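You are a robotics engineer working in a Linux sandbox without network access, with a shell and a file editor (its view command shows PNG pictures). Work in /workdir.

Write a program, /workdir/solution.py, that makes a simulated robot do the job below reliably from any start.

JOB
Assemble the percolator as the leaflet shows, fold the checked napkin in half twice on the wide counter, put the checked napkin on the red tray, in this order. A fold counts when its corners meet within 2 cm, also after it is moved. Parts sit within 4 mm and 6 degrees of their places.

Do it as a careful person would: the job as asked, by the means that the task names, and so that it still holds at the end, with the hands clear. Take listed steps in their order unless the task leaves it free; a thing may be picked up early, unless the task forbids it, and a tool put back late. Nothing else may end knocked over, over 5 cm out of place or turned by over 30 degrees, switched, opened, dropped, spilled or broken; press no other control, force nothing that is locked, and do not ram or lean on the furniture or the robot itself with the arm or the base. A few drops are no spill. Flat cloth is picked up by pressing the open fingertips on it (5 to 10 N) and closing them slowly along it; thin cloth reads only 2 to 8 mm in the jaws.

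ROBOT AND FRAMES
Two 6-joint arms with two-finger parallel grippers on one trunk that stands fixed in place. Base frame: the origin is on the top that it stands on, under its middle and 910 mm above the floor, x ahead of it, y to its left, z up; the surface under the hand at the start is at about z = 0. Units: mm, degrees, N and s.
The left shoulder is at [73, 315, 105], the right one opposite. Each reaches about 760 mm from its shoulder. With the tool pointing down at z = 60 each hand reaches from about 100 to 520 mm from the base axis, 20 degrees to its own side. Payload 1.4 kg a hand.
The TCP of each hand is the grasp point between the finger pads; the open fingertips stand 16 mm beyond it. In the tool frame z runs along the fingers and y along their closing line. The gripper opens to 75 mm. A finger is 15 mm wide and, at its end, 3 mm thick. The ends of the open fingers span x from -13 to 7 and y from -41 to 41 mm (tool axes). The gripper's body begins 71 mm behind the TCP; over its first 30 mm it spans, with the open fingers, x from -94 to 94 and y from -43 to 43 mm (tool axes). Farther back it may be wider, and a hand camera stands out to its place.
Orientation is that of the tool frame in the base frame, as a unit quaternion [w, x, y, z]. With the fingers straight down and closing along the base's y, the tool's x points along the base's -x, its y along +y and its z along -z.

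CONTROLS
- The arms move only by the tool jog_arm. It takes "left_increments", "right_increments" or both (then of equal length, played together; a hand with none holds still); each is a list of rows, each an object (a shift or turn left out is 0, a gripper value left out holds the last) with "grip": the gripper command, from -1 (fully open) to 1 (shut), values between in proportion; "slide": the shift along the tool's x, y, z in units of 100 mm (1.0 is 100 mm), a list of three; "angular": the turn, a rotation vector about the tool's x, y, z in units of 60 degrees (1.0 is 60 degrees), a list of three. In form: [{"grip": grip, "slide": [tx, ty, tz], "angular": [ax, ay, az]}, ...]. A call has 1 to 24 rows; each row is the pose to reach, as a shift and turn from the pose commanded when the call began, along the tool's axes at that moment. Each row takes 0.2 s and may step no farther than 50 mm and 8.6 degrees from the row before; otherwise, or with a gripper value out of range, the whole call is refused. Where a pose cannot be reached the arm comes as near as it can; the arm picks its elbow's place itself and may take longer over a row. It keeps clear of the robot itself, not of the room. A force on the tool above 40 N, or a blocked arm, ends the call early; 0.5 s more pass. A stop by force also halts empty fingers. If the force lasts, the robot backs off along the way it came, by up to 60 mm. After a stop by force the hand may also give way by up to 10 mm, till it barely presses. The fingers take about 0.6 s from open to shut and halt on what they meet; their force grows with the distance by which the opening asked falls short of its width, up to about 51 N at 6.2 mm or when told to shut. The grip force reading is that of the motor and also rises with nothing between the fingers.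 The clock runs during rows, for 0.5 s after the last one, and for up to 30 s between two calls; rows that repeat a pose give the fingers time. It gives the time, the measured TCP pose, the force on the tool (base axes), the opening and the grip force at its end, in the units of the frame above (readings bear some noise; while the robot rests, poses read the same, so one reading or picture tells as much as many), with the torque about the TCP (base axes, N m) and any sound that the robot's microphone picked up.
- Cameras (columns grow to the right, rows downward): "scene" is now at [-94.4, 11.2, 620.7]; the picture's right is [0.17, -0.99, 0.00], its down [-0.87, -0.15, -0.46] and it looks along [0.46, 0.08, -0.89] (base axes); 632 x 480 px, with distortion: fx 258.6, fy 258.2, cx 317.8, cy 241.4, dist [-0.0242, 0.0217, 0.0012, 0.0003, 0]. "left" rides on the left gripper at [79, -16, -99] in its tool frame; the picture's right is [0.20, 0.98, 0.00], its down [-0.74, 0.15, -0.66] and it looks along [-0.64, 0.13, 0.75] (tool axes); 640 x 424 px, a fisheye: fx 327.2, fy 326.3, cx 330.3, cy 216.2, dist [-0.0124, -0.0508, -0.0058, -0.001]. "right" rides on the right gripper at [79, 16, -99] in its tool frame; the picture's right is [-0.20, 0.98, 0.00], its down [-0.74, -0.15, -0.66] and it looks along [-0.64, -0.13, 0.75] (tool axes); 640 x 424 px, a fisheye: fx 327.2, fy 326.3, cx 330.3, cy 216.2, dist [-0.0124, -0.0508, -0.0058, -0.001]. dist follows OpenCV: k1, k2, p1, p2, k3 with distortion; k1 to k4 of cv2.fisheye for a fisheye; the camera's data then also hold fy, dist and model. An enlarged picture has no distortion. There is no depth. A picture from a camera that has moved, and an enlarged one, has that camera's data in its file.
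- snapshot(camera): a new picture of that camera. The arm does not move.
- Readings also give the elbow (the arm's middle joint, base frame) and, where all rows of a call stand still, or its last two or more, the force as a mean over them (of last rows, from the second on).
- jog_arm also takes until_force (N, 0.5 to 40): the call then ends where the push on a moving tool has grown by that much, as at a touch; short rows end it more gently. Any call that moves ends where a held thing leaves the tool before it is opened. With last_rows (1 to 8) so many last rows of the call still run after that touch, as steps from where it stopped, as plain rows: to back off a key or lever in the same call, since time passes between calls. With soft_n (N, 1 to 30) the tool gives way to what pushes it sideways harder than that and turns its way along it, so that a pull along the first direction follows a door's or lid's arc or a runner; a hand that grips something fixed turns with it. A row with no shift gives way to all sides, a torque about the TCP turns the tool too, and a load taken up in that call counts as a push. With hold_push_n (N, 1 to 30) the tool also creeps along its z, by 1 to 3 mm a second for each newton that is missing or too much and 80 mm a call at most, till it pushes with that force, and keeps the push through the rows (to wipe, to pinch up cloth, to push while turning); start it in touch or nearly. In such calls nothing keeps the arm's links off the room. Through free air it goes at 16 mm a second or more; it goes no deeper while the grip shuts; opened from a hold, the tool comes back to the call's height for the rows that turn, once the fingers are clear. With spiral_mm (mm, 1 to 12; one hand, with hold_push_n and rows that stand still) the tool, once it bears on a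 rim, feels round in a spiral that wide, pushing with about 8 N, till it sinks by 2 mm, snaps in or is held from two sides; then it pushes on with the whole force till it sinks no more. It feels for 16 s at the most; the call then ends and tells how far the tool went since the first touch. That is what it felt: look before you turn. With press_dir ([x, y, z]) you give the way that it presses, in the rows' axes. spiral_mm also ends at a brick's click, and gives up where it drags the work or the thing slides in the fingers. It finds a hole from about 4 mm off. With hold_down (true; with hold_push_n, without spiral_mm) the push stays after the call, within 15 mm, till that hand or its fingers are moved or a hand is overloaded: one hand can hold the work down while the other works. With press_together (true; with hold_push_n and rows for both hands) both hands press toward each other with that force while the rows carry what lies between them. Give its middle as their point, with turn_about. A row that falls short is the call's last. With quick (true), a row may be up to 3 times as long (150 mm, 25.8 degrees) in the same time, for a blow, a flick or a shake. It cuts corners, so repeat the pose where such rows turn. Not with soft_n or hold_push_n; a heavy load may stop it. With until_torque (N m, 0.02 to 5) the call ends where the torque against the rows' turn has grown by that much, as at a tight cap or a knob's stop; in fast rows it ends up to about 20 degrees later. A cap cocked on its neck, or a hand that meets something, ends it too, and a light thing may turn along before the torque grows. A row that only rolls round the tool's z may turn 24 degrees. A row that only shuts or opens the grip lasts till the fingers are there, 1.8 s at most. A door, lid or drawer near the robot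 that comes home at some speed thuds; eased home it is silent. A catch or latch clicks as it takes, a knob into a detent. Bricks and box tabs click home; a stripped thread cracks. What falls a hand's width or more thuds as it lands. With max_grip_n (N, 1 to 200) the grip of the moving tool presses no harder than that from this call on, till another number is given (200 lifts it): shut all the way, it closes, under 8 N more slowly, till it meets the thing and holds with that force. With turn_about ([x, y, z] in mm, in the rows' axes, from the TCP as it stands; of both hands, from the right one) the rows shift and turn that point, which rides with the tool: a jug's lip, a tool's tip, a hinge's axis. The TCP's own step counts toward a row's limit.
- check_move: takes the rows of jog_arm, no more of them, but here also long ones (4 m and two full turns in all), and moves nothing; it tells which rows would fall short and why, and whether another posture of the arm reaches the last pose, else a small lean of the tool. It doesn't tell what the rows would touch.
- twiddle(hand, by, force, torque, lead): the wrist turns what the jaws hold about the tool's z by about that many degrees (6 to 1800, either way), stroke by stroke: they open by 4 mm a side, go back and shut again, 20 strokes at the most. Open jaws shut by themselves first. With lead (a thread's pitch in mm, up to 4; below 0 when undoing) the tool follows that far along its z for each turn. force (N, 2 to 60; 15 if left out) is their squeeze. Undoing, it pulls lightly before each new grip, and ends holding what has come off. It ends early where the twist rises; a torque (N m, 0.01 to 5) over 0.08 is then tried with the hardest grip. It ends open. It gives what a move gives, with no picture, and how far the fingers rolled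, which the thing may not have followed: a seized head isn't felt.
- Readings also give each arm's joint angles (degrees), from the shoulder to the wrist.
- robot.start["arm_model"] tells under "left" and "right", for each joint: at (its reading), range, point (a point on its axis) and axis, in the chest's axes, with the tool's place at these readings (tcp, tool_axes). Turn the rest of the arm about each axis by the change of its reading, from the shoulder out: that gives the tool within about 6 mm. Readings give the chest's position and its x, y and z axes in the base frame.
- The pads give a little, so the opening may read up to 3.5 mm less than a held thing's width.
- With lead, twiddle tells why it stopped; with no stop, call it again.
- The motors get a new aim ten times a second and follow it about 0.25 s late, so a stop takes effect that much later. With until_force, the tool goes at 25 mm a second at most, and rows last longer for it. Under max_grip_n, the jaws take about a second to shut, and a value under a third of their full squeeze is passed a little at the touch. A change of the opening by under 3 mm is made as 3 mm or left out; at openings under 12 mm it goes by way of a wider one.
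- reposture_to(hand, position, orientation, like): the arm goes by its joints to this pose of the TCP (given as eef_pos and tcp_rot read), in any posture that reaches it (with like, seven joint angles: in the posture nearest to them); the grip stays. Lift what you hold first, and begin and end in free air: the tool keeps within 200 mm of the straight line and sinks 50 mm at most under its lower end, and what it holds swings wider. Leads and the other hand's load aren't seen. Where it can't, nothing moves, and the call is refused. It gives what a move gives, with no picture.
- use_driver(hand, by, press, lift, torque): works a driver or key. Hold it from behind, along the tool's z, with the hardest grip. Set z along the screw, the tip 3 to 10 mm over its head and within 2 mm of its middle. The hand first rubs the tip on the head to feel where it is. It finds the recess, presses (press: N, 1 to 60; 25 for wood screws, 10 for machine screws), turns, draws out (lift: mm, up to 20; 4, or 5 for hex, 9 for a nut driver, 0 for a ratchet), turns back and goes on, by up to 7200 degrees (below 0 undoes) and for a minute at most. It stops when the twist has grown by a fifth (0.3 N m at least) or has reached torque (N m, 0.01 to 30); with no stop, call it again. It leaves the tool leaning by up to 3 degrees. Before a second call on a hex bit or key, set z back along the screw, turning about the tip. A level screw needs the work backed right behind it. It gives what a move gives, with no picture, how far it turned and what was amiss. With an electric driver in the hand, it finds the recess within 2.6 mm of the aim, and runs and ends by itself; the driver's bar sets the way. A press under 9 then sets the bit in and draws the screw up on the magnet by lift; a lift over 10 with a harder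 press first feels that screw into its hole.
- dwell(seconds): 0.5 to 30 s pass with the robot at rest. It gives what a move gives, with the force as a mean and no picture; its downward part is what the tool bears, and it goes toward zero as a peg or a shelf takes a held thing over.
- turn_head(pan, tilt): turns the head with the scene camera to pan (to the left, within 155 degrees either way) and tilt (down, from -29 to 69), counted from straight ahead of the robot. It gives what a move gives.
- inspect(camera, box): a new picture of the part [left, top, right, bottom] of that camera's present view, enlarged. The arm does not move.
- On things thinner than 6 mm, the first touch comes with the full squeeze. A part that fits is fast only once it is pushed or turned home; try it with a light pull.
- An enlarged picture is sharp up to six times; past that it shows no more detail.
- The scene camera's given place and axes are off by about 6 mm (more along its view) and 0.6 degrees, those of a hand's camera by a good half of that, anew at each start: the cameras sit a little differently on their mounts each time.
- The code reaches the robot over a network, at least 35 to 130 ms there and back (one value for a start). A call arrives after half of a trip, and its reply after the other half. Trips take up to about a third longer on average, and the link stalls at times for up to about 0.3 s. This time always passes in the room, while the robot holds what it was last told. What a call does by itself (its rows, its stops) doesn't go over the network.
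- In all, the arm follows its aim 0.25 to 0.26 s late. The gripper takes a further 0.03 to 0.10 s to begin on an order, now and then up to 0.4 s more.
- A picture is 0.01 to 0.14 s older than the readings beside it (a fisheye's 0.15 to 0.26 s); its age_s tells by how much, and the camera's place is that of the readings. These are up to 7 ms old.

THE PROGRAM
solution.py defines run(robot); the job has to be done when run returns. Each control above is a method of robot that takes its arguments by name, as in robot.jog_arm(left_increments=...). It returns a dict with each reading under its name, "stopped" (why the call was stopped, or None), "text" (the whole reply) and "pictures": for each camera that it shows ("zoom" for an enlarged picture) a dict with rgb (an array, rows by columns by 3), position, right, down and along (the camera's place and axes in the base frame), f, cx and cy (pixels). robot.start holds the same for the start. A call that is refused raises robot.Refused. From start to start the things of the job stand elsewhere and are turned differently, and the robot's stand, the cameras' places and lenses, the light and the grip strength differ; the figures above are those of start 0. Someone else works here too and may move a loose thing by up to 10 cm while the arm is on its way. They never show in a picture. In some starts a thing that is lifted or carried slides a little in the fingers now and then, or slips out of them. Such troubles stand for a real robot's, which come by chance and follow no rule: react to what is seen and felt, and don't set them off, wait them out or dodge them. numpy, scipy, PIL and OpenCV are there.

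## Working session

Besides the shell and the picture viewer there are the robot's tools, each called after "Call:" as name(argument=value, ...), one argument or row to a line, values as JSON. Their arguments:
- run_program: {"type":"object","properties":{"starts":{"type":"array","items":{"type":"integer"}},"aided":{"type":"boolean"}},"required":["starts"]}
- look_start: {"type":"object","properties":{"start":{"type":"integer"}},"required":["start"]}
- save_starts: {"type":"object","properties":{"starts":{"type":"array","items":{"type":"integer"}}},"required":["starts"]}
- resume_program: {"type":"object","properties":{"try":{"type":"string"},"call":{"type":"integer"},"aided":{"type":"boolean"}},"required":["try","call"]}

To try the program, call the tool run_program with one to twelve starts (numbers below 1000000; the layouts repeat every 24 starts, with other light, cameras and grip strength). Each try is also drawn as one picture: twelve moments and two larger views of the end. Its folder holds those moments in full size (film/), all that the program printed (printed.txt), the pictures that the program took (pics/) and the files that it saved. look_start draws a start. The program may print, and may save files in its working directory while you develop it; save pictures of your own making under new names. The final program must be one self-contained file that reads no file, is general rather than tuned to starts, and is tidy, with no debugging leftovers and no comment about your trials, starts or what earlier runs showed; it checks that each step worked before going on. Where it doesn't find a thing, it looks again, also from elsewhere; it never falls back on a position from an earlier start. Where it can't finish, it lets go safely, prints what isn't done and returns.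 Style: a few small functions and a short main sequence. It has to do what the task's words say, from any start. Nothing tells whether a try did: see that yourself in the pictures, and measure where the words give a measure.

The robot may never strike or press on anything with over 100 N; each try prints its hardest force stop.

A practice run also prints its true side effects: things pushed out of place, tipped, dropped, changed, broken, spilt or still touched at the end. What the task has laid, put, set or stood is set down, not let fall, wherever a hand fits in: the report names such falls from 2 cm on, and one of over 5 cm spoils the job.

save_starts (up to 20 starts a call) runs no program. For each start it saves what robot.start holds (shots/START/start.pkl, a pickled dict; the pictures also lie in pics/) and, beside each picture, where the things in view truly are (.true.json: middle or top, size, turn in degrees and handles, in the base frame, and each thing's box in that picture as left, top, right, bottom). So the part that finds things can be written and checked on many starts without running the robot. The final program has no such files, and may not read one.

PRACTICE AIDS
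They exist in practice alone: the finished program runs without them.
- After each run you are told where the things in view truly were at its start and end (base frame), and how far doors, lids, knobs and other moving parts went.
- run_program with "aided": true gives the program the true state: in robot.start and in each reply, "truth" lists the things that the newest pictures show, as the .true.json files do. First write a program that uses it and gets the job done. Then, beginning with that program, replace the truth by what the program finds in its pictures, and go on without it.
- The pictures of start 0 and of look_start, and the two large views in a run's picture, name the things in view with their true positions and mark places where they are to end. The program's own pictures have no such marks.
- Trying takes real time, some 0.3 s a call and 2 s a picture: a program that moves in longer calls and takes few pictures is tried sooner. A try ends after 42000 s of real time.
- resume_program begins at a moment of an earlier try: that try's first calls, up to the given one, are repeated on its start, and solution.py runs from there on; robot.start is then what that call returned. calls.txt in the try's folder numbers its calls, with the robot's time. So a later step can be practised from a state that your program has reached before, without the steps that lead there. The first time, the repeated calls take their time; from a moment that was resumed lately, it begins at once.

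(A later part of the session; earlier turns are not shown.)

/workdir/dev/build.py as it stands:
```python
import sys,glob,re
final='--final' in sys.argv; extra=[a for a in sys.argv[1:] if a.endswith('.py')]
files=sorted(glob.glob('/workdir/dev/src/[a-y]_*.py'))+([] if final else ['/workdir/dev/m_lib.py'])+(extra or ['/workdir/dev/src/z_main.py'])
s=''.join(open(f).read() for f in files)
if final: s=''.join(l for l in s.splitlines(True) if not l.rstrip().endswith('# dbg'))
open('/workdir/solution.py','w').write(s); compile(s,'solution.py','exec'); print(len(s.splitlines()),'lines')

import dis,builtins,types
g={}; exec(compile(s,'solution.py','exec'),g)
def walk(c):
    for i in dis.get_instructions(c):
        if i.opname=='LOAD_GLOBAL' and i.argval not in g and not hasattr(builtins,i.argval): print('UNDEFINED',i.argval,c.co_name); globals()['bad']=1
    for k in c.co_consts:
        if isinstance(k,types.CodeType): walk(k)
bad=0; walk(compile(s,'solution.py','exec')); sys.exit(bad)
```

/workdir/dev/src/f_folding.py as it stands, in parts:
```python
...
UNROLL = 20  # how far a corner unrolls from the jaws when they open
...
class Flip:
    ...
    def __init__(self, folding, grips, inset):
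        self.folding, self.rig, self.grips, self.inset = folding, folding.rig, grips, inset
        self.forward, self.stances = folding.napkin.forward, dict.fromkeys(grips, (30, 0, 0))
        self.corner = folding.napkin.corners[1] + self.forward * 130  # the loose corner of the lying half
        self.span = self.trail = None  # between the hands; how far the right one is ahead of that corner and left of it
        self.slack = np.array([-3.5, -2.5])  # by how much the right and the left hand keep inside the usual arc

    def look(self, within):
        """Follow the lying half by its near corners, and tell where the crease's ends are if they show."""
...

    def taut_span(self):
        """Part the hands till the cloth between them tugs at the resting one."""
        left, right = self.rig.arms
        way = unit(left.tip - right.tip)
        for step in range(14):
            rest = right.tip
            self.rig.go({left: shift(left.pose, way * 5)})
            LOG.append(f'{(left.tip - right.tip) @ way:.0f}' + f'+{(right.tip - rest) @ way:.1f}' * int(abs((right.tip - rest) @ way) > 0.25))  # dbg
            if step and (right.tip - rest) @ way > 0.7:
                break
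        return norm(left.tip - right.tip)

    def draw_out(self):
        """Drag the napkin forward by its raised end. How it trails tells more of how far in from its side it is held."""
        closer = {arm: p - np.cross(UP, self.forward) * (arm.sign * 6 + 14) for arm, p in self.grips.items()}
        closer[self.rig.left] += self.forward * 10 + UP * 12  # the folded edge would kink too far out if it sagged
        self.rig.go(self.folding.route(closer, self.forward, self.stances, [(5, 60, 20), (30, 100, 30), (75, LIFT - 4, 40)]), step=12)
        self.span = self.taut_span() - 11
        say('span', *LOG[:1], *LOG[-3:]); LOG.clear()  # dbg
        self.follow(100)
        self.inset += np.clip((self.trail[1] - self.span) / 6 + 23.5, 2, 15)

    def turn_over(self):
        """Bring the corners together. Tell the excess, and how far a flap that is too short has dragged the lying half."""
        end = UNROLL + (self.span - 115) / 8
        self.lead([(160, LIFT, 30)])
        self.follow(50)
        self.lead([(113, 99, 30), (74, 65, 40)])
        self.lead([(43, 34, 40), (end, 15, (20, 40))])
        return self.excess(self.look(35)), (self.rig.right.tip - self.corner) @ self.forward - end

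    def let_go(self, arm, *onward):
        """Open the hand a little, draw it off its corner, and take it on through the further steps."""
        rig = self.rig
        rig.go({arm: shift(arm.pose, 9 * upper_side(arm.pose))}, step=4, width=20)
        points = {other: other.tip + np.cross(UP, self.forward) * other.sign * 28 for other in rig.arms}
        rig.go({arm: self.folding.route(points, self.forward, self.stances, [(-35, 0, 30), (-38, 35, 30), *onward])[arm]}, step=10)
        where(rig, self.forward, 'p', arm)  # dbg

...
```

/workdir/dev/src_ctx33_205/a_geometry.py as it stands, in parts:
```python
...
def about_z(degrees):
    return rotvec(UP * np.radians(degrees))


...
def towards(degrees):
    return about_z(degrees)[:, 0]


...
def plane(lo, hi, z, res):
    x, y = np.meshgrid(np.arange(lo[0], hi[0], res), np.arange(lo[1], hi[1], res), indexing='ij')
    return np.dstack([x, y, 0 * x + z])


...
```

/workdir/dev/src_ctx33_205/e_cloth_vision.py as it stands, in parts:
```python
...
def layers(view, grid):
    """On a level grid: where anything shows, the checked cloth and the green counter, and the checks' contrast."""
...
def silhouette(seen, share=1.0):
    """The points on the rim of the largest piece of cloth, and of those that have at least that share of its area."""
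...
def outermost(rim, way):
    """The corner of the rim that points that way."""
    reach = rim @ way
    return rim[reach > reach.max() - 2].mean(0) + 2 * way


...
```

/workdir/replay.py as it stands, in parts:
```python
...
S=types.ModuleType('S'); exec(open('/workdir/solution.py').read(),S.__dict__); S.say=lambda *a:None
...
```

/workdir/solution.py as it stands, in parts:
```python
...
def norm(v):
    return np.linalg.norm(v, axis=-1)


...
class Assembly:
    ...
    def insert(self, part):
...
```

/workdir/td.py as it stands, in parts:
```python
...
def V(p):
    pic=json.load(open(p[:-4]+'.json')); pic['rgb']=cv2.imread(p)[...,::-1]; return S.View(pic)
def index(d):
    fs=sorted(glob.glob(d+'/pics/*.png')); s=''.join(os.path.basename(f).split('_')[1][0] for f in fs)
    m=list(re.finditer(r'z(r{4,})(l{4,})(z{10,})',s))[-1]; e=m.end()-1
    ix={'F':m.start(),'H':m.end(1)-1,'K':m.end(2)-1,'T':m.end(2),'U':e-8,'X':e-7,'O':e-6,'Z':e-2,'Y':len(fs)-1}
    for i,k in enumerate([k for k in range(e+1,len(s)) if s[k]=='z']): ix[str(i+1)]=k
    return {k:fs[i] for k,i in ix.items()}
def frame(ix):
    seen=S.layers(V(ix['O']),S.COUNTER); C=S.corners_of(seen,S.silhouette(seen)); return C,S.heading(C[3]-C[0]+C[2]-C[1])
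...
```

```bash
cd /workdir; cat > sh2.py <<'E'
import sys
from td import *
from multiprocessing import Pool
def one(d):
  try:
    ix=index(d); C,h=frame(ix); m=C.mean(0); seen=S.layers(V(ix['X']),S.plane(m-200,m+200,1,1.5)); rim=S.silhouette(seen,0.03)
    return d[5:8]+'/'+d[-3:]+str(((C[1]-S.outermost(rim,S.towards(h-145)))@S.about_z(h))[:2].round().astype(int))
  except Exception as e: return d[-3:]+'?'
if __name__=='__main__':
  for N in sys.argv[1:]: print(*Pool(6).map(one,sorted(glob.glob(f'runs/{N}_start*'))))
E
python3 sh2.py 186 198 205 206 2>&1 | sed 's/[0-9]*\///g'; grep -v '# dbg' dev/src/b_robot.py | grep -n "def go" -A48 | cut -c1-170; grep -v '# dbg' dev/src/b_robot.py | grep -n "def touch" -A12| cut -c1-170;  grep -v '# dbg' dev/src/b_robot.py | grep -n "def push" -A10| cut -c1-170
```

```text
288[-7 -8] 289[  0 -26] 290[ 5 -8] 291[  6 -13] 292[-12   1] 293[ 5 -8] 294[ 9 -9] 295[0 2] 296[-2 -3] 297[-1 -8] 298[  8 -12] 299[ 5 -9]
300[-19  -2] 301[-2 -9] 302[-7 -6] 303[-5 -6] 304[-6  0] 305[-4 -2] 306[-2 -5] 307[-13  -5] 308[ 3 -8] 309[-56  85] 310[ 12 -13] 311[ 4 -9]
312[-13  -6] 313[-65 -51] 314[-13  -7] 315? 316[-6 -5] 317[ 1 -4] 318[  0 -11] 319[-11  -6] 320[ 0 -3] 321[  6 -11] 322[ 3 -9] 323[-8  1]
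324[-9  1] 325[-25 -23] 326[-12   9] 327[10 -6] 328[-6 -6] 329[-22  66] 330[-13   4] 331[-47  65] 332[ 4 -9] 333[-1 -5] 334[ 0 -1] 335[-31 -38]
192:    def go(self, paths, step=40, turn=8, width=None, **options):
193-        """Lead the arms together through their true poses, by at most `step` mm and `turn` degrees a row."""
194-        arms = list(paths)
195-        origin = now = [arm.read for arm in arms]
196-        rows, stages = [], list(zip(*(path if isinstance(path, list) else [path] for path in paths.values())))
197-        for goals in stages:
198-            gaps = np.array([gap(T, arm.chain(arm.solve(goal)[0])[0]) for arm, T, goal in zip(arms, now, goals)])
199-            n = int(max(*norm(gaps[:, :3]) / step, *np.degrees(norm(gaps[:, 3:])) / turn)) + 1
200-            rows += [[nudge(T, d * (i + 1) / n) for T, d in zip(now, gaps)] for i in range(n)]
201-            now = rows[-1]
202-        while rows:
203-            batch = {arm: [jog_row(inv(origin[k]) @ row[k], width) for row in rows[:24]] for k, arm in enumerate(arms)}
204-            if self.jog(batch, **options):
205-                origin, rows = rows[:24][-1], rows[24:]
206-            else:
207-                passed = np.argmin([norm(gap(arms[0].pose, goals[0])) for goals in stages])
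208-                return self.go(dict(zip(arms, map(list, zip(*stages[passed:])))), step, turn, width, **options)
209-
210-    def settle(self, goals, tolerance=1.5, **options):
211-        """Go to the goals, and make up for what the soft joints fall short by."""
212-        self.go(goals, **options)
213-        for _ in range(2):
214-            short = {arm: T for arm, T in goals.items()
215-                     if norm(gap(arm.pose, T) * [1, 1, 1, 100, 100, 100]) > tolerance}
216-            if short:
217-                self.go(short)
218-
219-    def jaws(self, arm, *widths):
220-        self.jog({arm: [jog_row(np.eye(4), width) for width in widths]})
221-
222-    def push(self, arm, force, rows, **options):
223-        """Press straight down with that force for so many rows."""
224-        self.jog({arm: [jog_row(np.eye(4), None)] * rows}, hold_push_n=force, press_dir=downward(arm), **options)
225-
226-    def level(self, arms, force):
227-        """Rock the open, pressing hands till the fingertips of each bear about alike."""
228-        for arm in list(arms) * 8:
229-            axis = unit(np.cross(arm.pose[:3, 1], UP))
230-            excess = arm.moment @ axis / max(force * arm.width / 2000, 0.2)
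231-            if abs(excess) > 0.4:
232-                goal = tilted(arm.pose, np.cross(UP, axis), np.clip(excess * abs(excess), -0.6, 0.6))
233-                self.jog({arm: [jog_row(inv(arm.pose) @ goal, None)] * 2},
234-                         hold_push_n=force, press_dir=downward(arm), hold_down=True)
235-
236-    def touch(self, arm, z, force=3, rows=5, **options):
237-        """Lower the fingertips on to a surface at the height z, and learn the hand's height from it."""
238-        self.push(arm, force, rows, **options)
239-        corners = apply(arm.pose, lattice((-8, 6), (-arm.width / 2, arm.width / 2), [16]))
240-        arm.learn_height(corners[corners[:, 2].argmin()], z, 0.3)
236:    def touch(self, arm, z, force=3, rows=5, **options):
237-        """Lower the fingertips on to a surface at the height z, and learn the hand's height from it."""
238-        self.push(arm, force, rows, **options)
239-        corners = apply(arm.pose, lattice((-8, 6), (-arm.width / 2, arm.width / 2), [16]))
240-        arm.learn_height(corners[corners[:, 2].argmin()], z, 0.3)
241-
242-    def rise(self, arm, z):
243-        """Take the hand straight up to the height z, leaning it as far as that needs."""
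244-        if arm.tip[2] < z:
245-            self.go({arm: [arm.raised(arm.pose, h) for h in np.linspace(arm.tip[2], z, 4)[1:]]}, step=25)
246-
247-    def withdraw(self):
248-        """Lower any cloth that is held, let go, and take the hands up."""
222:    def push(self, arm, force, rows, **options):
223-        """Press straight down with that force for so many rows."""
224-        self.jog({arm: [jog_row(np.eye(4), None)] * rows}, hold_push_n=force, press_dir=downward(arm), **options)
225-
226-    def level(self, arms, force):
227-        """Rock the open, pressing hands till the fingertips of each bear about alike."""
228-        for arm in list(arms) * 8:
229-            axis = unit(np.cross(arm.pose[:3, 1], UP))
230-            excess = arm.moment @ axis / max(force * arm.width / 2000, 0.2)
231-            if abs(excess) > 0.4:
232-                goal = tilted(arm.pose, np.cross(UP, axis), np.clip(excess * abs(excess), -0.6, 0.6))
```

```bash
cd /workdir; cp -r dev/src dev/src_ctx33_206; sed -n 386,412p dev/src/f_folding.py | cut -c1-160; python3 - <<'E'
import sys; sys.path.insert(0,'dev'); from ed import sub
sub('f_folding.py', '''    def taut_span(self):
        """Part the hands till the cloth between them tugs at the resting one."""''', '''    def tauten(self):
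        """Part the hands till the cloth between them tugs at the resting one; tell how much farther than usual that is."""''')
sub('f_folding.py', "        return norm(left.tip - right.tip)\n", "        return np.clip(5 * step - 34, -18, 18)\n")
sub('f_folding.py', "        self.span = self.taut_span() - 11\n", """        spare = self.tauten()  # the less cloth the jaws hold, the longer is the way round the crease
        self.span = norm(self.rig.left.tip - self.rig.right.tip) - 11
        self.slack, self.end = self.slack - 0.18 * spare, UNROLL + (self.span - 115) / 8 - 0.18 * spare
""")
sub('f_folding.py', "np.clip((self.trail[1] - self.span) / 6 + 23.5, 2, 15)", "np.clip((self.trail[1] - self.span + spare / 2) / 6 + 19.5, -2, 11)")
sub('f_folding.py', "        end = UNROLL + (self.span - 115) / 8\n", "")
sub('f_folding.py', "(end, 15, (20, 40))", "(self.end, 15, (20, 40))")
sub('f_folding.py', "@ self.forward - end\n", "@ self.forward - self.end\n")
sub('f_folding.py', "keep inside the usual arc\n", "keep inside the usual arc\n        self.end = UNROLL  # how far ahead of the lying corners the hands let go\n")
sub('f_folding.py', "[(-35, 0, 30), (-38, 35, 30)", "[(-35, 5, 30), (-38, 35, 30)")
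E
python3 dev/build.py --final; cp solution.py dev/final_207.py; diff dev/final_206.py solution.py; python3 -m pyflakes solution.py 2>&1 | head; grep -n "taut_span\|[^._a-z]end[^s_a-z]" solution.py | grep -v '"""\|#' | head
```

```text
    def draw_out(self):
        """Drag the napkin forward by its raised end. How it trails tells more of how far in from its side it is held."""
        closer = {arm: p - np.cross(UP, self.forward) * (arm.sign * 6 + 14) for arm, p in self.grips.items()}
        closer[self.rig.left] += self.forward * 10 + UP * 12  # the folded edge would kink too far out if it sagged
        self.rig.go(self.folding.route(closer, self.forward, self.stances, [(5, 60, 20), (30, 100, 30), (75, LIFT - 4, 40)]), step=12)
        self.span = self.taut_span() - 11
        say('span', *LOG[:1], *LOG[-3:]); LOG.clear()  # dbg
        self.follow(100)
        self.inset += np.clip((self.trail[1] - self.span) / 6 + 23.5, 2, 15)

    def turn_over(self):
        """Bring the corners together. Tell the excess, and how far a flap that is too short has dragged the lying half."""
        end = UNROLL + (self.span - 115) / 8
        self.lead([(160, LIFT, 30)])
        self.follow(50)
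        self.lead([(113, 99, 30), (74, 65, 40)])
        self.lead([(43, 34, 40), (end, 15, (20, 40))])
        return self.excess(self.look(35)), (self.rig.right.tip - self.corner) @ self.forward - end

    def let_go(self, arm, *onward):
        """Open the hand a little, draw it off its corner, and take it on through the further steps."""
        rig = self.rig
        rig.go({arm: shift(arm.pose, 9 * upper_side(arm.pose))}, step=4, width=20)
        points = {other: other.tip + np.cross(UP, self.forward) * other.sign * 28 for other in rig.arms}
        rig.go({arm: self.folding.route(points, self.forward, self.stances, [(-35, 0, 30), (-38, 35, 30), *onward])[arm]}, step=10)
        where(rig, self.forward, 'p', arm)  # dbg
1682 lines
1318a1319
>         self.end = UNROLL  # how far ahead of the lying corners the hands let go
1357,1358c1358,1359
<     def taut_span(self):
<         """Part the hands till the cloth between them tugs at the resting one."""
---
>     def tauten(self):
>         """Part the hands till the cloth between them tugs at the resting one; tell how much farther than usual that is."""
1366c1367
<         return norm(left.tip - right.tip)
---
>         return np.clip(5 * step - 34, -18, 18)
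1373c1374,1376
<         self.span = self.taut_span() - 11
---
>         spare = self.tauten()  # the less cloth the jaws hold, the longer is the way round the crease
>         self.span = norm(self.rig.left.tip - self.rig.right.tip) - 11
>         self.slack, self.end = self.slack - 0.18 * spare, UNROLL + (self.span - 115) / 8 - 0.18 * spare
1375c1378
<         self.inset += np.clip((self.trail[1] - self.span) / 6 + 23.5, 2, 15)
---
>         self.inset += np.clip((self.trail[1] - self.span + spare / 2) / 6 + 19.5, -2, 11)
1379d1381
<         end = UNROLL + (self.span - 115) / 8
1383,1384c1385,1386
<         self.lead([(43, 34, 40), (end, 15, (20, 40))])
<         return self.excess(self.look(35)), (self.rig.right.tip - self.corner) @ self.forward - end
---
>         self.lead([(43, 34, 40), (self.end, 15, (20, 40))])
>         return self.excess(self.look(35)), (self.rig.right.tip - self.corner) @ self.forward - self.end
1391c1393
<         rig.go({arm: self.folding.route(points, self.forward, self.stances, [(-35, 0, 30), (-38, 35, 30), *onward])[arm]}, step=10)
---
>         rig.go({arm: self.folding.route(points, self.forward, self.stances, [(-35, 5, 30), (-38, 35, 30), *onward])[arm]}, step=10)
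python3.13: No module named pyflakes
282:        first, last = (about_z(-end[0]) @ T[:3, :3] for end, T in zip(ends, (self.pose, goal)))
```

Call:
run_program(
  starts=[336,337,338,339,340,341,342,343,344,345,346,347],
)

```text
start 336: the program ran to its end; ended at 726 s after 551 calls; force stops 0; side effects: none; picture: runs/207_start336/film.png
truly, at the start (base frame, mm): percolator middle [365.0, 108.0, 58.0], turned 176.0 degrees; pump stem middle [224.0, 380.0, 56.0], turned 122.0 degrees; coil spring middle [305.0, 354.0, 12.0], turned 122.0 degrees; coffee strainer middle [285.0, 269.0, 22.0], turned 122.0 degrees; spreader disc middle [397.0, 338.0, 10.0], turned 122.0 degrees; percolator lid middle [326.0, 440.0, 24.0], turned 122.0 degrees; checked napkin middle [422.0, -206.0, 0.0], its own corners [[238.0, -36.0, 1.0], [255.0, -379.0, 1.0], [597.0, -368.0, 1.0], [579.0, -26.0, 1.0]], 100% lying open; wide counter top [400.0, 70.0, 0.0], turned -90.0 degrees; red tray top [307.0, 360.0, 4.0], turned 122.0 degrees; red tray middle [307.0, 360.0, 6.0], turned 122.0 degrees; microwave door middle [481.0, -493.0, 144.0], turned to 0.0 degrees (shut 0.0, open 100.0); microwave time dial middle [236.0, -468.0, 149.0], turned to 0.0 degrees (shut 0.0, open 330.0); microwave stop button middle [258.0, -477.0, 47.0], slid to -0.0 (shut 0.0, open 2.0); microwave start button middle [214.0, -477.0, 47.0], slid to -0.0 (shut 0.0, open 2.0); orange t-shirt middle [195.0, 794.0, 2.0], its own corners (two of the hem, then the upper outer ends) [[362.0, 1025.0, 2.0], [29.0, 1025.0, 2.0], [-57.0, 679.0, 3.0], [447.0, 679.0, 3.0]], the middle of its top edge [195.0, 591.0, 2.0], 100% lying open; microwave turntable middle [472.0, -663.0, 49.0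], turned to 0.0 degrees (shut 0.0, open 90.0)
truly, at the end (base frame, mm): percolator middle [366.0, 108.0, 58.0], turned 176.0 degrees; percolator lid middle [356.0, 109.0, 129.0], turned 60.0 degrees; checked napkin middle [299.0, 360.0, 9.0], its own corners [[255.0, 263.0, 10.0], [251.0, 261.0, 5.0], [245.0, 263.0, 6.0], [258.0, 260.0, 18.0]], 27% lying open; wide counter top [400.0, 70.0, 0.0], turned -90.0 degrees; red tray top [307.0, 360.0, 4.0], turned 122.0 degrees; microwave time dial middle [236.0, -468.0, 149.0], turned to 0.0 degrees (shut 0.0, open 330.0); microwave door middle [481.0, -493.0, 144.0], turned to 0.0 degrees (shut 0.0, open 100.0); microwave stop button middle [258.0, -477.0, 47.0], slid to -0.0 (shut 0.0, open 2.0); microwave start button middle [214.0, -477.0, 47.0], slid to -0.0 (shut 0.0, open 2.0); red tray middle [307.0, 360.0, 6.0], turned 122.0 degrees; glass dish middle [425.0, -678.0, 296.0], turned 180.0 degrees
truly, parts that move: microwave door turns from 0 (shut) to 100 (open) degrees: 0 at the start, 0 to 0 on the way, 0 at the end; microwave time dial turns from 0 (shut) to 330 (open) degrees: 0 at the start, 0 to 0 on the way, 0 at the end; microwave stop button slides from 0 (shut) to 2 (open) mm: -0 at the start, -0 to -0 on the way, -0 at the end; microwave start button slides from 0 (shut) to 2 (open) mm: -0 at the start, -0 to -0 on the way, -0 at the end; microwave turntable turns from 0 (shut) to 90 (open) degrees: 0 at the start, 0 to 0 on the way, 0 at the end; toaster cancel button slides from 0 (shut) to 2 (open) mm: -0 at the start, -0 to -0 on the way, -0 at the end; toaster browning dial turns from 0 (shut) to 250 (open) degrees: 100 at the start, 100 to 100 on the way, 100 at the end
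Trying again: the lid is not standing where it was seen

start 337: the program ran to its end; ended at 803 s after 569 calls; force stops 0; side effects: none; picture: runs/207_start337/film.png
truly, at the start (base frame, mm): percolator middle [271.0, 50.0, 58.0], turned -2.0 degrees; pump stem middle [380.0, 369.0, 56.0], turned 3.0 degrees; coil spring middle [319.0, 310.0, 12.0], turned 3.0 degrees; coffee strainer middle [254.0, 368.0, 22.0], turned 3.0 degrees; spreader disc middle [261.0, 237.0, 10.0], turned 3.0 degrees; percolator lid middle [385.0, 251.0, 24.0], turned 3.0 degrees; checked napkin middle [390.0, -229.0, 0.0], its own corners [[187.0, -82.0, 1.0], [245.0, -421.0, 1.0], [583.0, -370.0, 1.0], [525.0, -31.0, 1.0]], 100% lying open; wide counter top [400.0, 20.0, 0.0], turned -90.0 degrees; red tray top [324.0, 306.0, 4.0], turned 3.0 degrees; red tray middle [324.0, 306.0, 6.0], turned 3.0 degrees; microwave door middle [481.0, -543.0, 144.0], turned to 0.0 degrees (shut 0.0, open 100.0); microwave time dial middle [236.0, -518.0, 149.0], turned to 0.0 degrees (shut 0.0, open 330.0); microwave stop button middle [258.0, -527.0, 47.0], slid to -0.0 (shut 0.0, open 2.0); microwave start button middle [214.0, -527.0, 47.0], slid to -0.0 (shut 0.0, open 2.0); percolator leaflet middle [699.0, 154.0, 133.0], turned -96.0 degrees; splint basket middle [630.0, 630.0, 43.0], turned -180.0 degrees
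truly, at the end (base frame, mm): percolator middle [271.0, 50.0, 58.0], turned -2.0 degrees; percolator lid middle [281.0, 50.0, 129.0], turned -36.0 degrees; checked napkin middle [320.0, 295.0, 8.0], its own corners [[394.0, 213.0, 8.0], [383.0, 203.0, 5.0], [381.0, 200.0, 5.0], [385.0, 199.0, 6.0]], 27% lying open; wide counter top [400.0, 20.0, 0.0], turned -90.0 degrees; red tray top [324.0, 306.0, 4.0], turned 3.0 degrees; microwave time dial middle [236.0, -518.0, 149.0], turned to 0.0 degrees (shut 0.0, open 330.0); red tray middle [324.0, 306.0, 6.0], turned 3.0 degrees; microwave door middle [481.0, -543.0, 144.0], turned to 0.0 degrees (shut 0.0, open 100.0); microwave stop button middle [258.0, -527.0, 47.0], slid to -0.0 (shut 0.0, open 2.0); microwave start button middle [214.0, -527.0, 47.0], slid to -0.0 (shut 0.0, open 2.0)
truly, parts that move: microwave door turns from 0 (shut) to 100 (open) degrees: 0 at the start, 0 to 0 on the way, 0 at the end; microwave time dial turns from 0 (shut) to 330 (open) degrees: 0 at the start, 0 to 0 on the way, 0 at the end; microwave stop button slides from 0 (shut) to 2 (open) mm: -0 at the start, -0 to -0 on the way, -0 at the end; microwave start button slides from 0 (shut) to 2 (open) mm: -0 at the start, -0 to -0 on the way, -0 at the end; microwave turntable turns from 0 (shut) to 90 (open) degrees: 0 at the start, 0 to 0 on the way, 0 at the end; toaster cancel button slides from 0 (shut) to 2 (open) mm: -0 at the start, -0 to -0 on the way, -0 at the end; toaster browning dial turns from 0 (shut) to 250 (open) degrees: 100 at the start, 100 to 100 on the way, 100 at the end

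start 338: the program ran to its end; ended at 115 s after 86 calls; force stops 0; side effects: none; picture: runs/207_start338/film.png
truly, at the start (base frame, mm): percolator middle [431.0, 58.0, 58.0], turned 157.0 degrees; pump stem middle [255.0, 235.0, 56.0], turned 179.0 degrees; coil spring middle [320.0, 289.0, 12.0], turned 179.0 degrees; coffee strainer middle [381.0, 226.0, 22.0], turned 179.0 degrees; spreader disc middle [383.0, 358.0, 10.0], turned 179.0 degrees; percolator lid middle [259.0, 353.0, 24.0], turned 179.0 degrees; checked napkin middle [412.0, -269.0, 0.0], its own corners [[240.0, -87.0, 1.0], [234.0, -430.0, 1.0], [575.0, -442.0, 1.0], [582.0, -100.0, 1.0]], 100% lying open; wide counter top [400.0, 20.0, 0.0], turned -90.0 degrees; red tray top [316.0, 294.0, 4.0], turned 179.0 degrees; red tray middle [316.0, 294.0, 6.0], turned 179.0 degrees; microwave door middle [481.0, -543.0, 144.0], turned to 0.0 degrees (shut 0.0, open 100.0); microwave time dial middle [236.0, -518.0, 149.0], turned to 0.0 degrees (shut 0.0, open 330.0); microwave stop button middle [258.0, -527.0, 47.0], slid to -0.0 (shut 0.0, open 2.0); microwave start button middle [214.0, -527.0, 47.0], slid to -0.0 (shut 0.0, open 2.0); percolator leaflet middle [741.0, 104.0, 133.0], turned -89.0 degrees; splint basket middle [630.0, 630.0, 43.0], turned -180.0 degrees
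truly, at the end (base frame, mm): percolator middle [432.0, 58.0, 58.0], turned 157.0 degrees; pump stem middle [425.0, 62.0, 56.0], turned 147.0 degrees; coil spring middle [572.0, 255.0, 7.0], turned 96.0 degrees; coffee strainer middle [380.0, 226.0, 22.0], turned 179.0 degrees; spreader disc middle [383.0, 358.0, 10.0], turned 179.0 degrees; percolator lid middle [259.0, 353.0, 24.0], turned 179.0 degrees; checked napkin middle [412.0, -269.0, 0.0], its own corners [[240.0, -87.0, 1.0], [234.0, -430.0, 1.0], [575.0, -442.0, 1.0], [582.0, -100.0, 1.0]], 100% lying open; wide counter top [400.0, 20.0, 0.0], turned -90.0 degrees; red tray top [316.0, 293.0, 4.0], turned 179.0 degrees; microwave time dial middle [236.0, -518.0, 149.0], turned to 0.0 degrees (shut 0.0, open 330.0); microwave door middle [481.0, -543.0, 144.0], turned to 0.0 degrees (shut 0.0, open 100.0); red tray middle [316.0, 293.0, 6.0], turned 179.0 degrees; microwave stop button middle [258.0, -527.0, 47.0], slid to -0.0 (shut 0.0, open 2.0); microwave start button middle [214.0, -527.0, 47.0], slid to -0.0 (shut 0.0, open 2.0); glass dish middle [425.0, -728.0, 296.0], turned 180.0 degrees
truly, parts that move: microwave door turns from 0 (shut) to 100 (open) degrees: 0 at the start, 0 to 0 on the way, 0 at the end; microwave time dial turns from 0 (shut) to 330 (open) degrees: 0 at the start, 0 to 0 on the way, 0 at the end; microwave stop button slides from 0 (shut) to 2 (open) mm: -0 at the start, -0 to -0 on the way, -0 at the end; microwave start button slides from 0 (shut) to 2 (open) mm: -0 at the start, -0 to -0 on the way, -0 at the end; microwave turntable turns from 0 (shut) to 90 (open) degrees: 0 at the start, 0 to 0 on the way, 0 at the end
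Trying again: stopped in row 8 (left hand): the held thing left the tool; the commanded pose is now the measured one
Trying again: there is no room to grip the spring
Trying again: there is no room to grip the spring
Trying again: the spring is not standing where it was seen
Trying again: the spring is not standing where it was seen
Stopping, as the spring is not standing where it was seen. Not done: assemble the percolator, fold the napkin, fold it again, put it on the tray.

start 339: the program ran to its end; ended at 706 s after 535 calls; force stops 0; side effects: none; picture: runs/207_start339/film.png
truly, at the start (base frame, mm): percolator middle [441.0, 120.0, 58.0], turned -131.0 degrees; pump stem middle [281.0, 349.0, 56.0], turned -178.0 degrees; coil spring middle [343.0, 408.0, 12.0], turned -178.0 degrees; coffee strainer middle [407.0, 349.0, 22.0], turned -178.0 degrees; spreader disc middle [402.0, 480.0, 10.0], turned -178.0 degrees; percolator lid middle [278.0, 467.0, 24.0], turned -178.0 degrees; checked napkin middle [392.0, -166.0, 0.0], its own corners [[164.0, -63.0, 1.0], [288.0, -384.0, 1.0], [609.0, -266.0, 1.0], [486.0, 54.0, 1.0]], 100% lying open; wide counter top [400.0, 70.0, 0.0], turned -90.0 degrees; red tray top [339.0, 412.0, 4.0], turned -178.0 degrees; red tray middle [339.0, 412.0, 6.0], turned -178.0 degrees; microwave door middle [481.0, -493.0, 144.0], turned to 0.0 degrees (shut 0.0, open 100.0); microwave time dial middle [236.0, -468.0, 149.0], turned to 0.0 degrees (shut 0.0, open 330.0); microwave stop button middle [258.0, -477.0, 47.0], slid to -0.0 (shut 0.0, open 2.0); microwave start button middle [214.0, -477.0, 47.0], slid to -0.0 (shut 0.0, open 2.0); orange t-shirt middle [195.0, 794.0, 2.0], its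 own corners (two of the hem, then the upper outer ends) [[362.0, 1025.0, 2.0], [29.0, 1025.0, 2.0], [-57.0, 679.0, 3.0], [447.0, 679.0, 3.0]], the middle of its top edge [195.0, 591.0, 2.0], 100% lying open; microwave turntable middle [472.0, -663.0, 49.0], turned to 0.0 degrees (shut 0.0, open 90.0)
truly, at the end (base frame, mm): percolator middle [440.0, 121.0, 58.0], turned -132.0 degrees; percolator lid middle [434.0, 114.0, 129.0], turned 120.0 degrees; checked napkin middle [323.0, 405.0, 9.0], its own corners [[253.0, 327.0, 7.0], [260.0, 314.0, 5.0], [252.0, 319.0, 5.0], [254.0, 323.0, 14.0]], 26% lying open; wide counter top [400.0, 70.0, 0.0], turned -90.0 degrees; red tray top [339.0, 411.0, 4.0], turned -178.0 degrees; microwave time dial middle [236.0, -468.0, 149.0], turned to 0.0 degrees (shut 0.0, open 330.0); microwave door middle [481.0, -493.0, 144.0], turned to 0.0 degrees (shut 0.0, open 100.0); microwave stop button middle [258.0, -477.0, 47.0], slid to -0.0 (shut 0.0, open 2.0); microwave start button middle [214.0, -477.0, 47.0], slid to -0.0 (shut 0.0, open 2.0); red tray middle [339.0, 411.0, 6.0], turned -178.0 degrees; glass dish middle [425.0, -678.0, 296.0], turned 180.0 degrees
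truly, parts that move: microwave door turns from 0 (shut) to 100 (open) degrees: 0 at the start, 0 to 0 on the way, 0 at the end; microwave time dial turns from 0 (shut) to 330 (open) degrees: 0 at the start, 0 to 0 on the way, 0 at the end; microwave stop button slides from 0 (shut) to 2 (open) mm: -0 at the start, -0 to -0 on the way, -0 at the end; microwave start button slides from 0 (shut) to 2 (open) mm: -0 at the start, -0 to -0 on the way, -0 at the end; microwave turntable turns from 0 (shut) to 90 (open) degrees: 0 at the start, 0 to 0 on the way, 0 at the end; toaster cancel button slides from 0 (shut) to 2 (open) mm: -0 at the start, -0 to -0 on the way, -0 at the end; toaster browning dial turns from 0 (shut) to 250 (open) degrees: 100 at the start, 100 to 100 on the way, 100 at the end; toaster lever slides from 0 (shut) to 76 (open) mm: -0 at the start, -0 to -0 on the way, -0 at the end

start 340: the program ran to its end; ended at 735 s after 564 calls; force stops 0; side effects: none; picture: runs/207_start340/film.png
truly, at the start (base frame, mm): percolator middle [410.0, 139.0, 58.0], turned -155.0 degrees; pump stem middle [406.0, 322.0, 56.0], turned -88.0 degrees; coil spring middle [348.0, 385.0, 12.0], turned -88.0 degrees; coffee strainer middle [408.0, 449.0, 22.0], turned -88.0 degrees; spreader disc middle [276.0, 445.0, 10.0], turned -88.0 degrees; percolator lid middle [288.0, 321.0, 24.0], turned -88.0 degrees; checked napkin middle [375.0, -202.0, 0.0], its own corners [[186.0, -38.0, 1.0], [214.0, -380.0, 1.0], [555.0, -359.0, 1.0], [527.0, -17.0, 1.0]], 100% lying open; wide counter top [400.0, 20.0, 0.0], turned -90.0 degrees; red tray top [344.0, 381.0, 4.0], turned -88.0 degrees; red tray middle [344.0, 381.0, 6.0], turned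 -88.0 degrees; microwave door middle [481.0, -543.0, 144.0], turned to 0.0 degrees (shut 0.0, open 100.0); orange t-shirt middle [195.0, 744.0, 2.0], its own corners (two of the hem, then the upper outer ends) [[362.0, 975.0, 2.0], [29.0, 975.0, 2.0], [-57.0, 629.0, 3.0], [447.0, 629.0, 3.0]], the middle of its top edge [195.0, 541.0, 2.0], 100% lying open; microwave time dial middle [236.0, -518.0, 149.0], turned to 0.0 degrees (shut 0.0, open 330.0); microwave stop button middle [258.0, -527.0, 47.0], slid to -0.0 (shut 0.0, open 2.0); microwave start button middle [214.0, -527.0, 47.0], slid to -0.0 (shut 0.0, open 2.0); microwave turntable middle [472.0, -713.0, 49.0], turned to 0.0 degrees (shut 0.0, open 90.0)
truly, at the end (base frame, mm): percolator middle [410.0, 139.0, 58.0], turned -156.0 degrees; percolator lid middle [401.0, 135.0, 129.0], turned -122.0 degrees; checked napkin middle [324.0, 365.0, 8.0], its own corners [[248.0, 282.0, 13.0], [250.0, 288.0, 5.0], [247.0, 288.0, 5.0], [244.0, 288.0, 15.0]], 27% lying open; wide counter top [400.0, 20.0, 0.0], turned -90.0 degrees; red tray top [344.0, 381.0, 4.0], turned -88.0 degrees; microwave time dial middle [236.0, -518.0, 149.0], turned to 0.0 degrees (shut 0.0, open 330.0); microwave door middle [481.0, -543.0, 144.0], turned to 0.0 degrees (shut 0.0, open 100.0); red tray middle [344.0, 381.0, 6.0], turned -88.0 degrees; microwave stop button middle [258.0, -527.0, 47.0], slid to -0.0 (shut 0.0, open 2.0); microwave start button middle [214.0, -527.0, 47.0], slid to -0.0 (shut 0.0, open 2.0); glass dish middle [425.0, -728.0, 296.0], turned 180.0 degrees
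truly, parts that move: microwave door turns from 0 (shut) to 100 (open) degrees: 0 at the start, 0 to 0 on the way, 0 at the end; microwave time dial turns from 0 (shut) to 330 (open) degrees: 0 at the start, 0 to 0 on the way, 0 at the end; microwave stop button slides from 0 (shut) to 2 (open) mm: -0 at the start, -0 to -0 on the way, -0 at the end; microwave start button slides from 0 (shut) to 2 (open) mm: -0 at the start, -0 to -0 on the way, -0 at the end; microwave turntable turns from 0 (shut) to 90 (open) degrees: 0 at the start, 0 to 0 on the way, 0 at the end; toaster cancel button slides from 0 (shut) to 2 (open) mm: -0 at the start, -0 to -0 on the way, -0 at the end; toaster browning dial turns from 0 (shut) to 250 (open) degrees: 100 at the start, 100 to 100 on the way, 100 at the end

start 341: the program ran to its end; ended at 644 s after 492 calls; force stops 0; side effects: none; picture: runs/207_start341/film.png
truly, at the start (base frame, mm): percolator middle [386.0, 98.0, 58.0], turned -168.0 degrees; pump stem middle [278.0, 461.0, 56.0], turned 86.0 degrees; coil spring middle [329.0, 393.0, 12.0], turned 86.0 degrees; coffee strainer middle [263.0, 336.0, 22.0], turned 86.0 degrees; spreader disc middle [394.0, 326.0, 10.0], turned 86.0 degrees; percolator lid middle [395.0, 450.0, 24.0], turned 86.0 degrees; checked napkin middle [353.0, -197.0, 0.0], its own corners [[136.0, -73.0, 1.0], [228.0, -403.0, 1.0], [560.0, -318.0, 1.0], [468.0, 12.0, 1.0]], 100% lying open; wide counter top [400.0, 70.0, 0.0], turned -90.0 degrees; red tray top [333.0, 397.0, 4.0], turned 86.0 degrees; red tray middle [333.0, 397.0, 6.0], turned 86.0 degrees; microwave door middle [481.0, -493.0, 144.0], turned to 0.0 degrees (shut 0.0, open 100.0); microwave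 time dial middle [236.0, -468.0, 149.0], turned to 0.0 degrees (shut 0.0, open 330.0); microwave stop button middle [258.0, -477.0, 47.0], slid to -0.0 (shut 0.0, open 2.0); orange t-shirt middle [195.0, 794.0, 2.0], its own corners (two of the hem, then the upper outer ends) [[362.0, 1025.0, 2.0], [29.0, 1025.0, 2.0], [-57.0, 679.0, 3.0], [447.0, 679.0, 3.0]], the middle of its top edge [195.0, 591.0, 2.0], 100% lying open; microwave start button middle [214.0, -477.0, 47.0], slid to -0.0 (shut 0.0, open 2.0); microwave turntable middle [472.0, -663.0, 49.0], turned to 0.0 degrees (shut 0.0, open 90.0)
truly, at the end (base frame, mm): percolator middle [386.0, 97.0, 58.0], turned -168.0 degrees; percolator lid middle [377.0, 95.0, 129.0], turned 28.0 degrees; checked napkin middle [332.0, 402.0, 12.0], its own corners [[284.0, 311.0, 8.0], [299.0, 305.0, 5.0], [285.0, 312.0, 5.0], [296.0, 302.0, 17.0]], 25% lying open; red tray top [333.0, 397.0, 4.0], turned 86.0 degrees; microwave time dial middle [236.0, -468.0, 149.0], turned to 0.0 degrees (shut 0.0, open 330.0); microwave door middle [481.0, -493.0, 144.0], turned to 0.0 degrees (shut 0.0, open 100.0); microwave stop button middle [258.0, -477.0, 47.0], slid to -0.0 (shut 0.0, open 2.0); red tray middle [333.0, 397.0, 6.0], turned 86.0 degrees; microwave start button middle [214.0, -477.0, 47.0], slid to -0.0 (shut 0.0, open 2.0); glass dish middle [425.0, -678.0, 296.0], turned 180.0 degrees
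truly, parts that move: microwave door turns from 0 (shut) to 100 (open) degrees: 0 at the start, 0 to 0 on the way, 0 at the end; microwave time dial turns from 0 (shut) to 330 (open) degrees: 0 at the start, 0 to 0 on the way, 0 at the end; microwave stop button slides from 0 (shut) to 2 (open) mm: -0 at the start, -0 to -0 on the way, -0 at the end; microwave start button slides from 0 (shut) to 2 (open) mm: -0 at the start, -0 to -0 on the way, -0 at the end; microwave turntable turns from 0 (shut) to 90 (open) degrees: 0 at the start, 0 to 0 on the way, 0 at the end; toaster cancel button slides from 0 (shut) to 2 (open) mm: -0 at the start, -0 to -0 on the way, -0 at the end; toaster browning dial turns from 0 (shut) to 250 (open) degrees: 100 at the start, 100 to 100 on the way, 100 at the end

start 342: the program ran to its end; ended at 696 s after 536 calls; force stops 0; side effects: none; picture: runs/207_start342/film.png
truly, at the start (base frame, mm): percolator middle [397.0, 113.0, 58.0], turned 34.0 degrees; pump stem middle [277.0, 458.0, 56.0], turned 101.0 degrees; coil spring middle [344.0, 405.0, 12.0], turned 101.0 degrees; coffee strainer middle [295.0, 333.0, 22.0], turned 101.0 degrees; spreader disc middle [425.0, 357.0, 10.0], turned 101.0 degrees; percolator lid middle [393.0, 478.0, 24.0], turned 101.0 degrees; checked napkin middle [400.0, -146.0, 0.0], its own corners [[220.0, 28.0, 1.0], [229.0, -316.0, 1.0], [571.0, -312.0, 1.0], [562.0, 31.0, 1.0]], 100% lying open; wide counter top [400.0, 70.0, 0.0], turned -90.0 degrees; red tray top [347.0, 410.0, 4.0], turned 101.0 degrees; red tray middle [347.0, 410.0, 6.0], turned 101.0 degrees; microwave door middle [481.0, -493.0, 144.0], turned to 0.0 degrees (shut 0.0, open 100.0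); microwave time dial middle [236.0, -468.0, 149.0], turned to 0.0 degrees (shut 0.0, open 330.0); microwave stop button middle [258.0, -477.0, 47.0], slid to -0.0 (shut 0.0, open 2.0); microwave start button middle [214.0, -477.0, 47.0], slid to -0.0 (shut 0.0, open 2.0); orange t-shirt middle [195.0, 794.0, 2.0], its own corners (two of the hem, then the upper outer ends) [[362.0, 1025.0, 2.0], [29.0, 1025.0, 2.0], [-57.0, 679.0, 3.0], [447.0, 679.0, 3.0]], the middle of its top edge [195.0, 591.0, 2.0], 100% lying open; microwave turntable middle [472.0, -663.0, 49.0], turned to 0.0 degrees (shut 0.0, open 90.0)
truly, at the end (base frame, mm): percolator middle [398.0, 113.0, 58.0], turned 34.0 degrees; percolator lid middle [406.0, 119.0, 129.0], turned 51.0 degrees; checked napkin middle [340.0, 396.0, 10.0], its own corners [[315.0, 286.0, 6.0], [298.0, 294.0, 5.0], [293.0, 297.0, 5.0], [296.0, 287.0, 5.0]], 26% lying open; wide counter top [400.0, 70.0, 0.0], turned -90.0 degrees; red tray top [347.0, 410.0, 4.0], turned 101.0 degrees; microwave time dial middle [236.0, -468.0, 149.0], turned to 0.0 degrees (shut 0.0, open 330.0); microwave door middle [481.0, -493.0, 144.0], turned to 0.0 degrees (shut 0.0, open 100.0); microwave stop button middle [258.0, -477.0, 47.0], slid to -0.0 (shut 0.0, open 2.0); microwave start button middle [214.0, -477.0, 47.0], slid to -0.0 (shut 0.0, open 2.0); red tray middle [347.0, 410.0, 6.0], turned 101.0 degrees; glass dish middle [425.0, -678.0, 296.0], turned 180.0 degrees; percolator leaflet middle [627.0, 272.0, 133.0], turned -90.0 degrees
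truly, parts that move: microwave door turns from 0 (shut) to 100 (open) degrees: 0 at the start, 0 to 0 on the way, 0 at the end; microwave time dial turns from 0 (shut) to 330 (open) degrees: 0 at the start, 0 to 0 on the way, 0 at the end; microwave stop button slides from 0 (shut) to 2 (open) mm: -0 at the start, -0 to -0 on the way, -0 at the end; microwave start button slides from 0 (shut) to 2 (open) mm: -0 at the start, -0 to -0 on the way, -0 at the end; microwave turntable turns from 0 (shut) to 90 (open) degrees: 0 at the start, 0 to 0 on the way, 0 at the end; toaster cancel button slides from 0 (shut) to 2 (open) mm: -0 at the start, -0 to -0 on the way, -0 at the end; toaster browning dial turns from 0 (shut) to 250 (open) degrees: 100 at the start, 100 to 100 on the way, 100 at the end
Trying again: the spreader disc was not gripped
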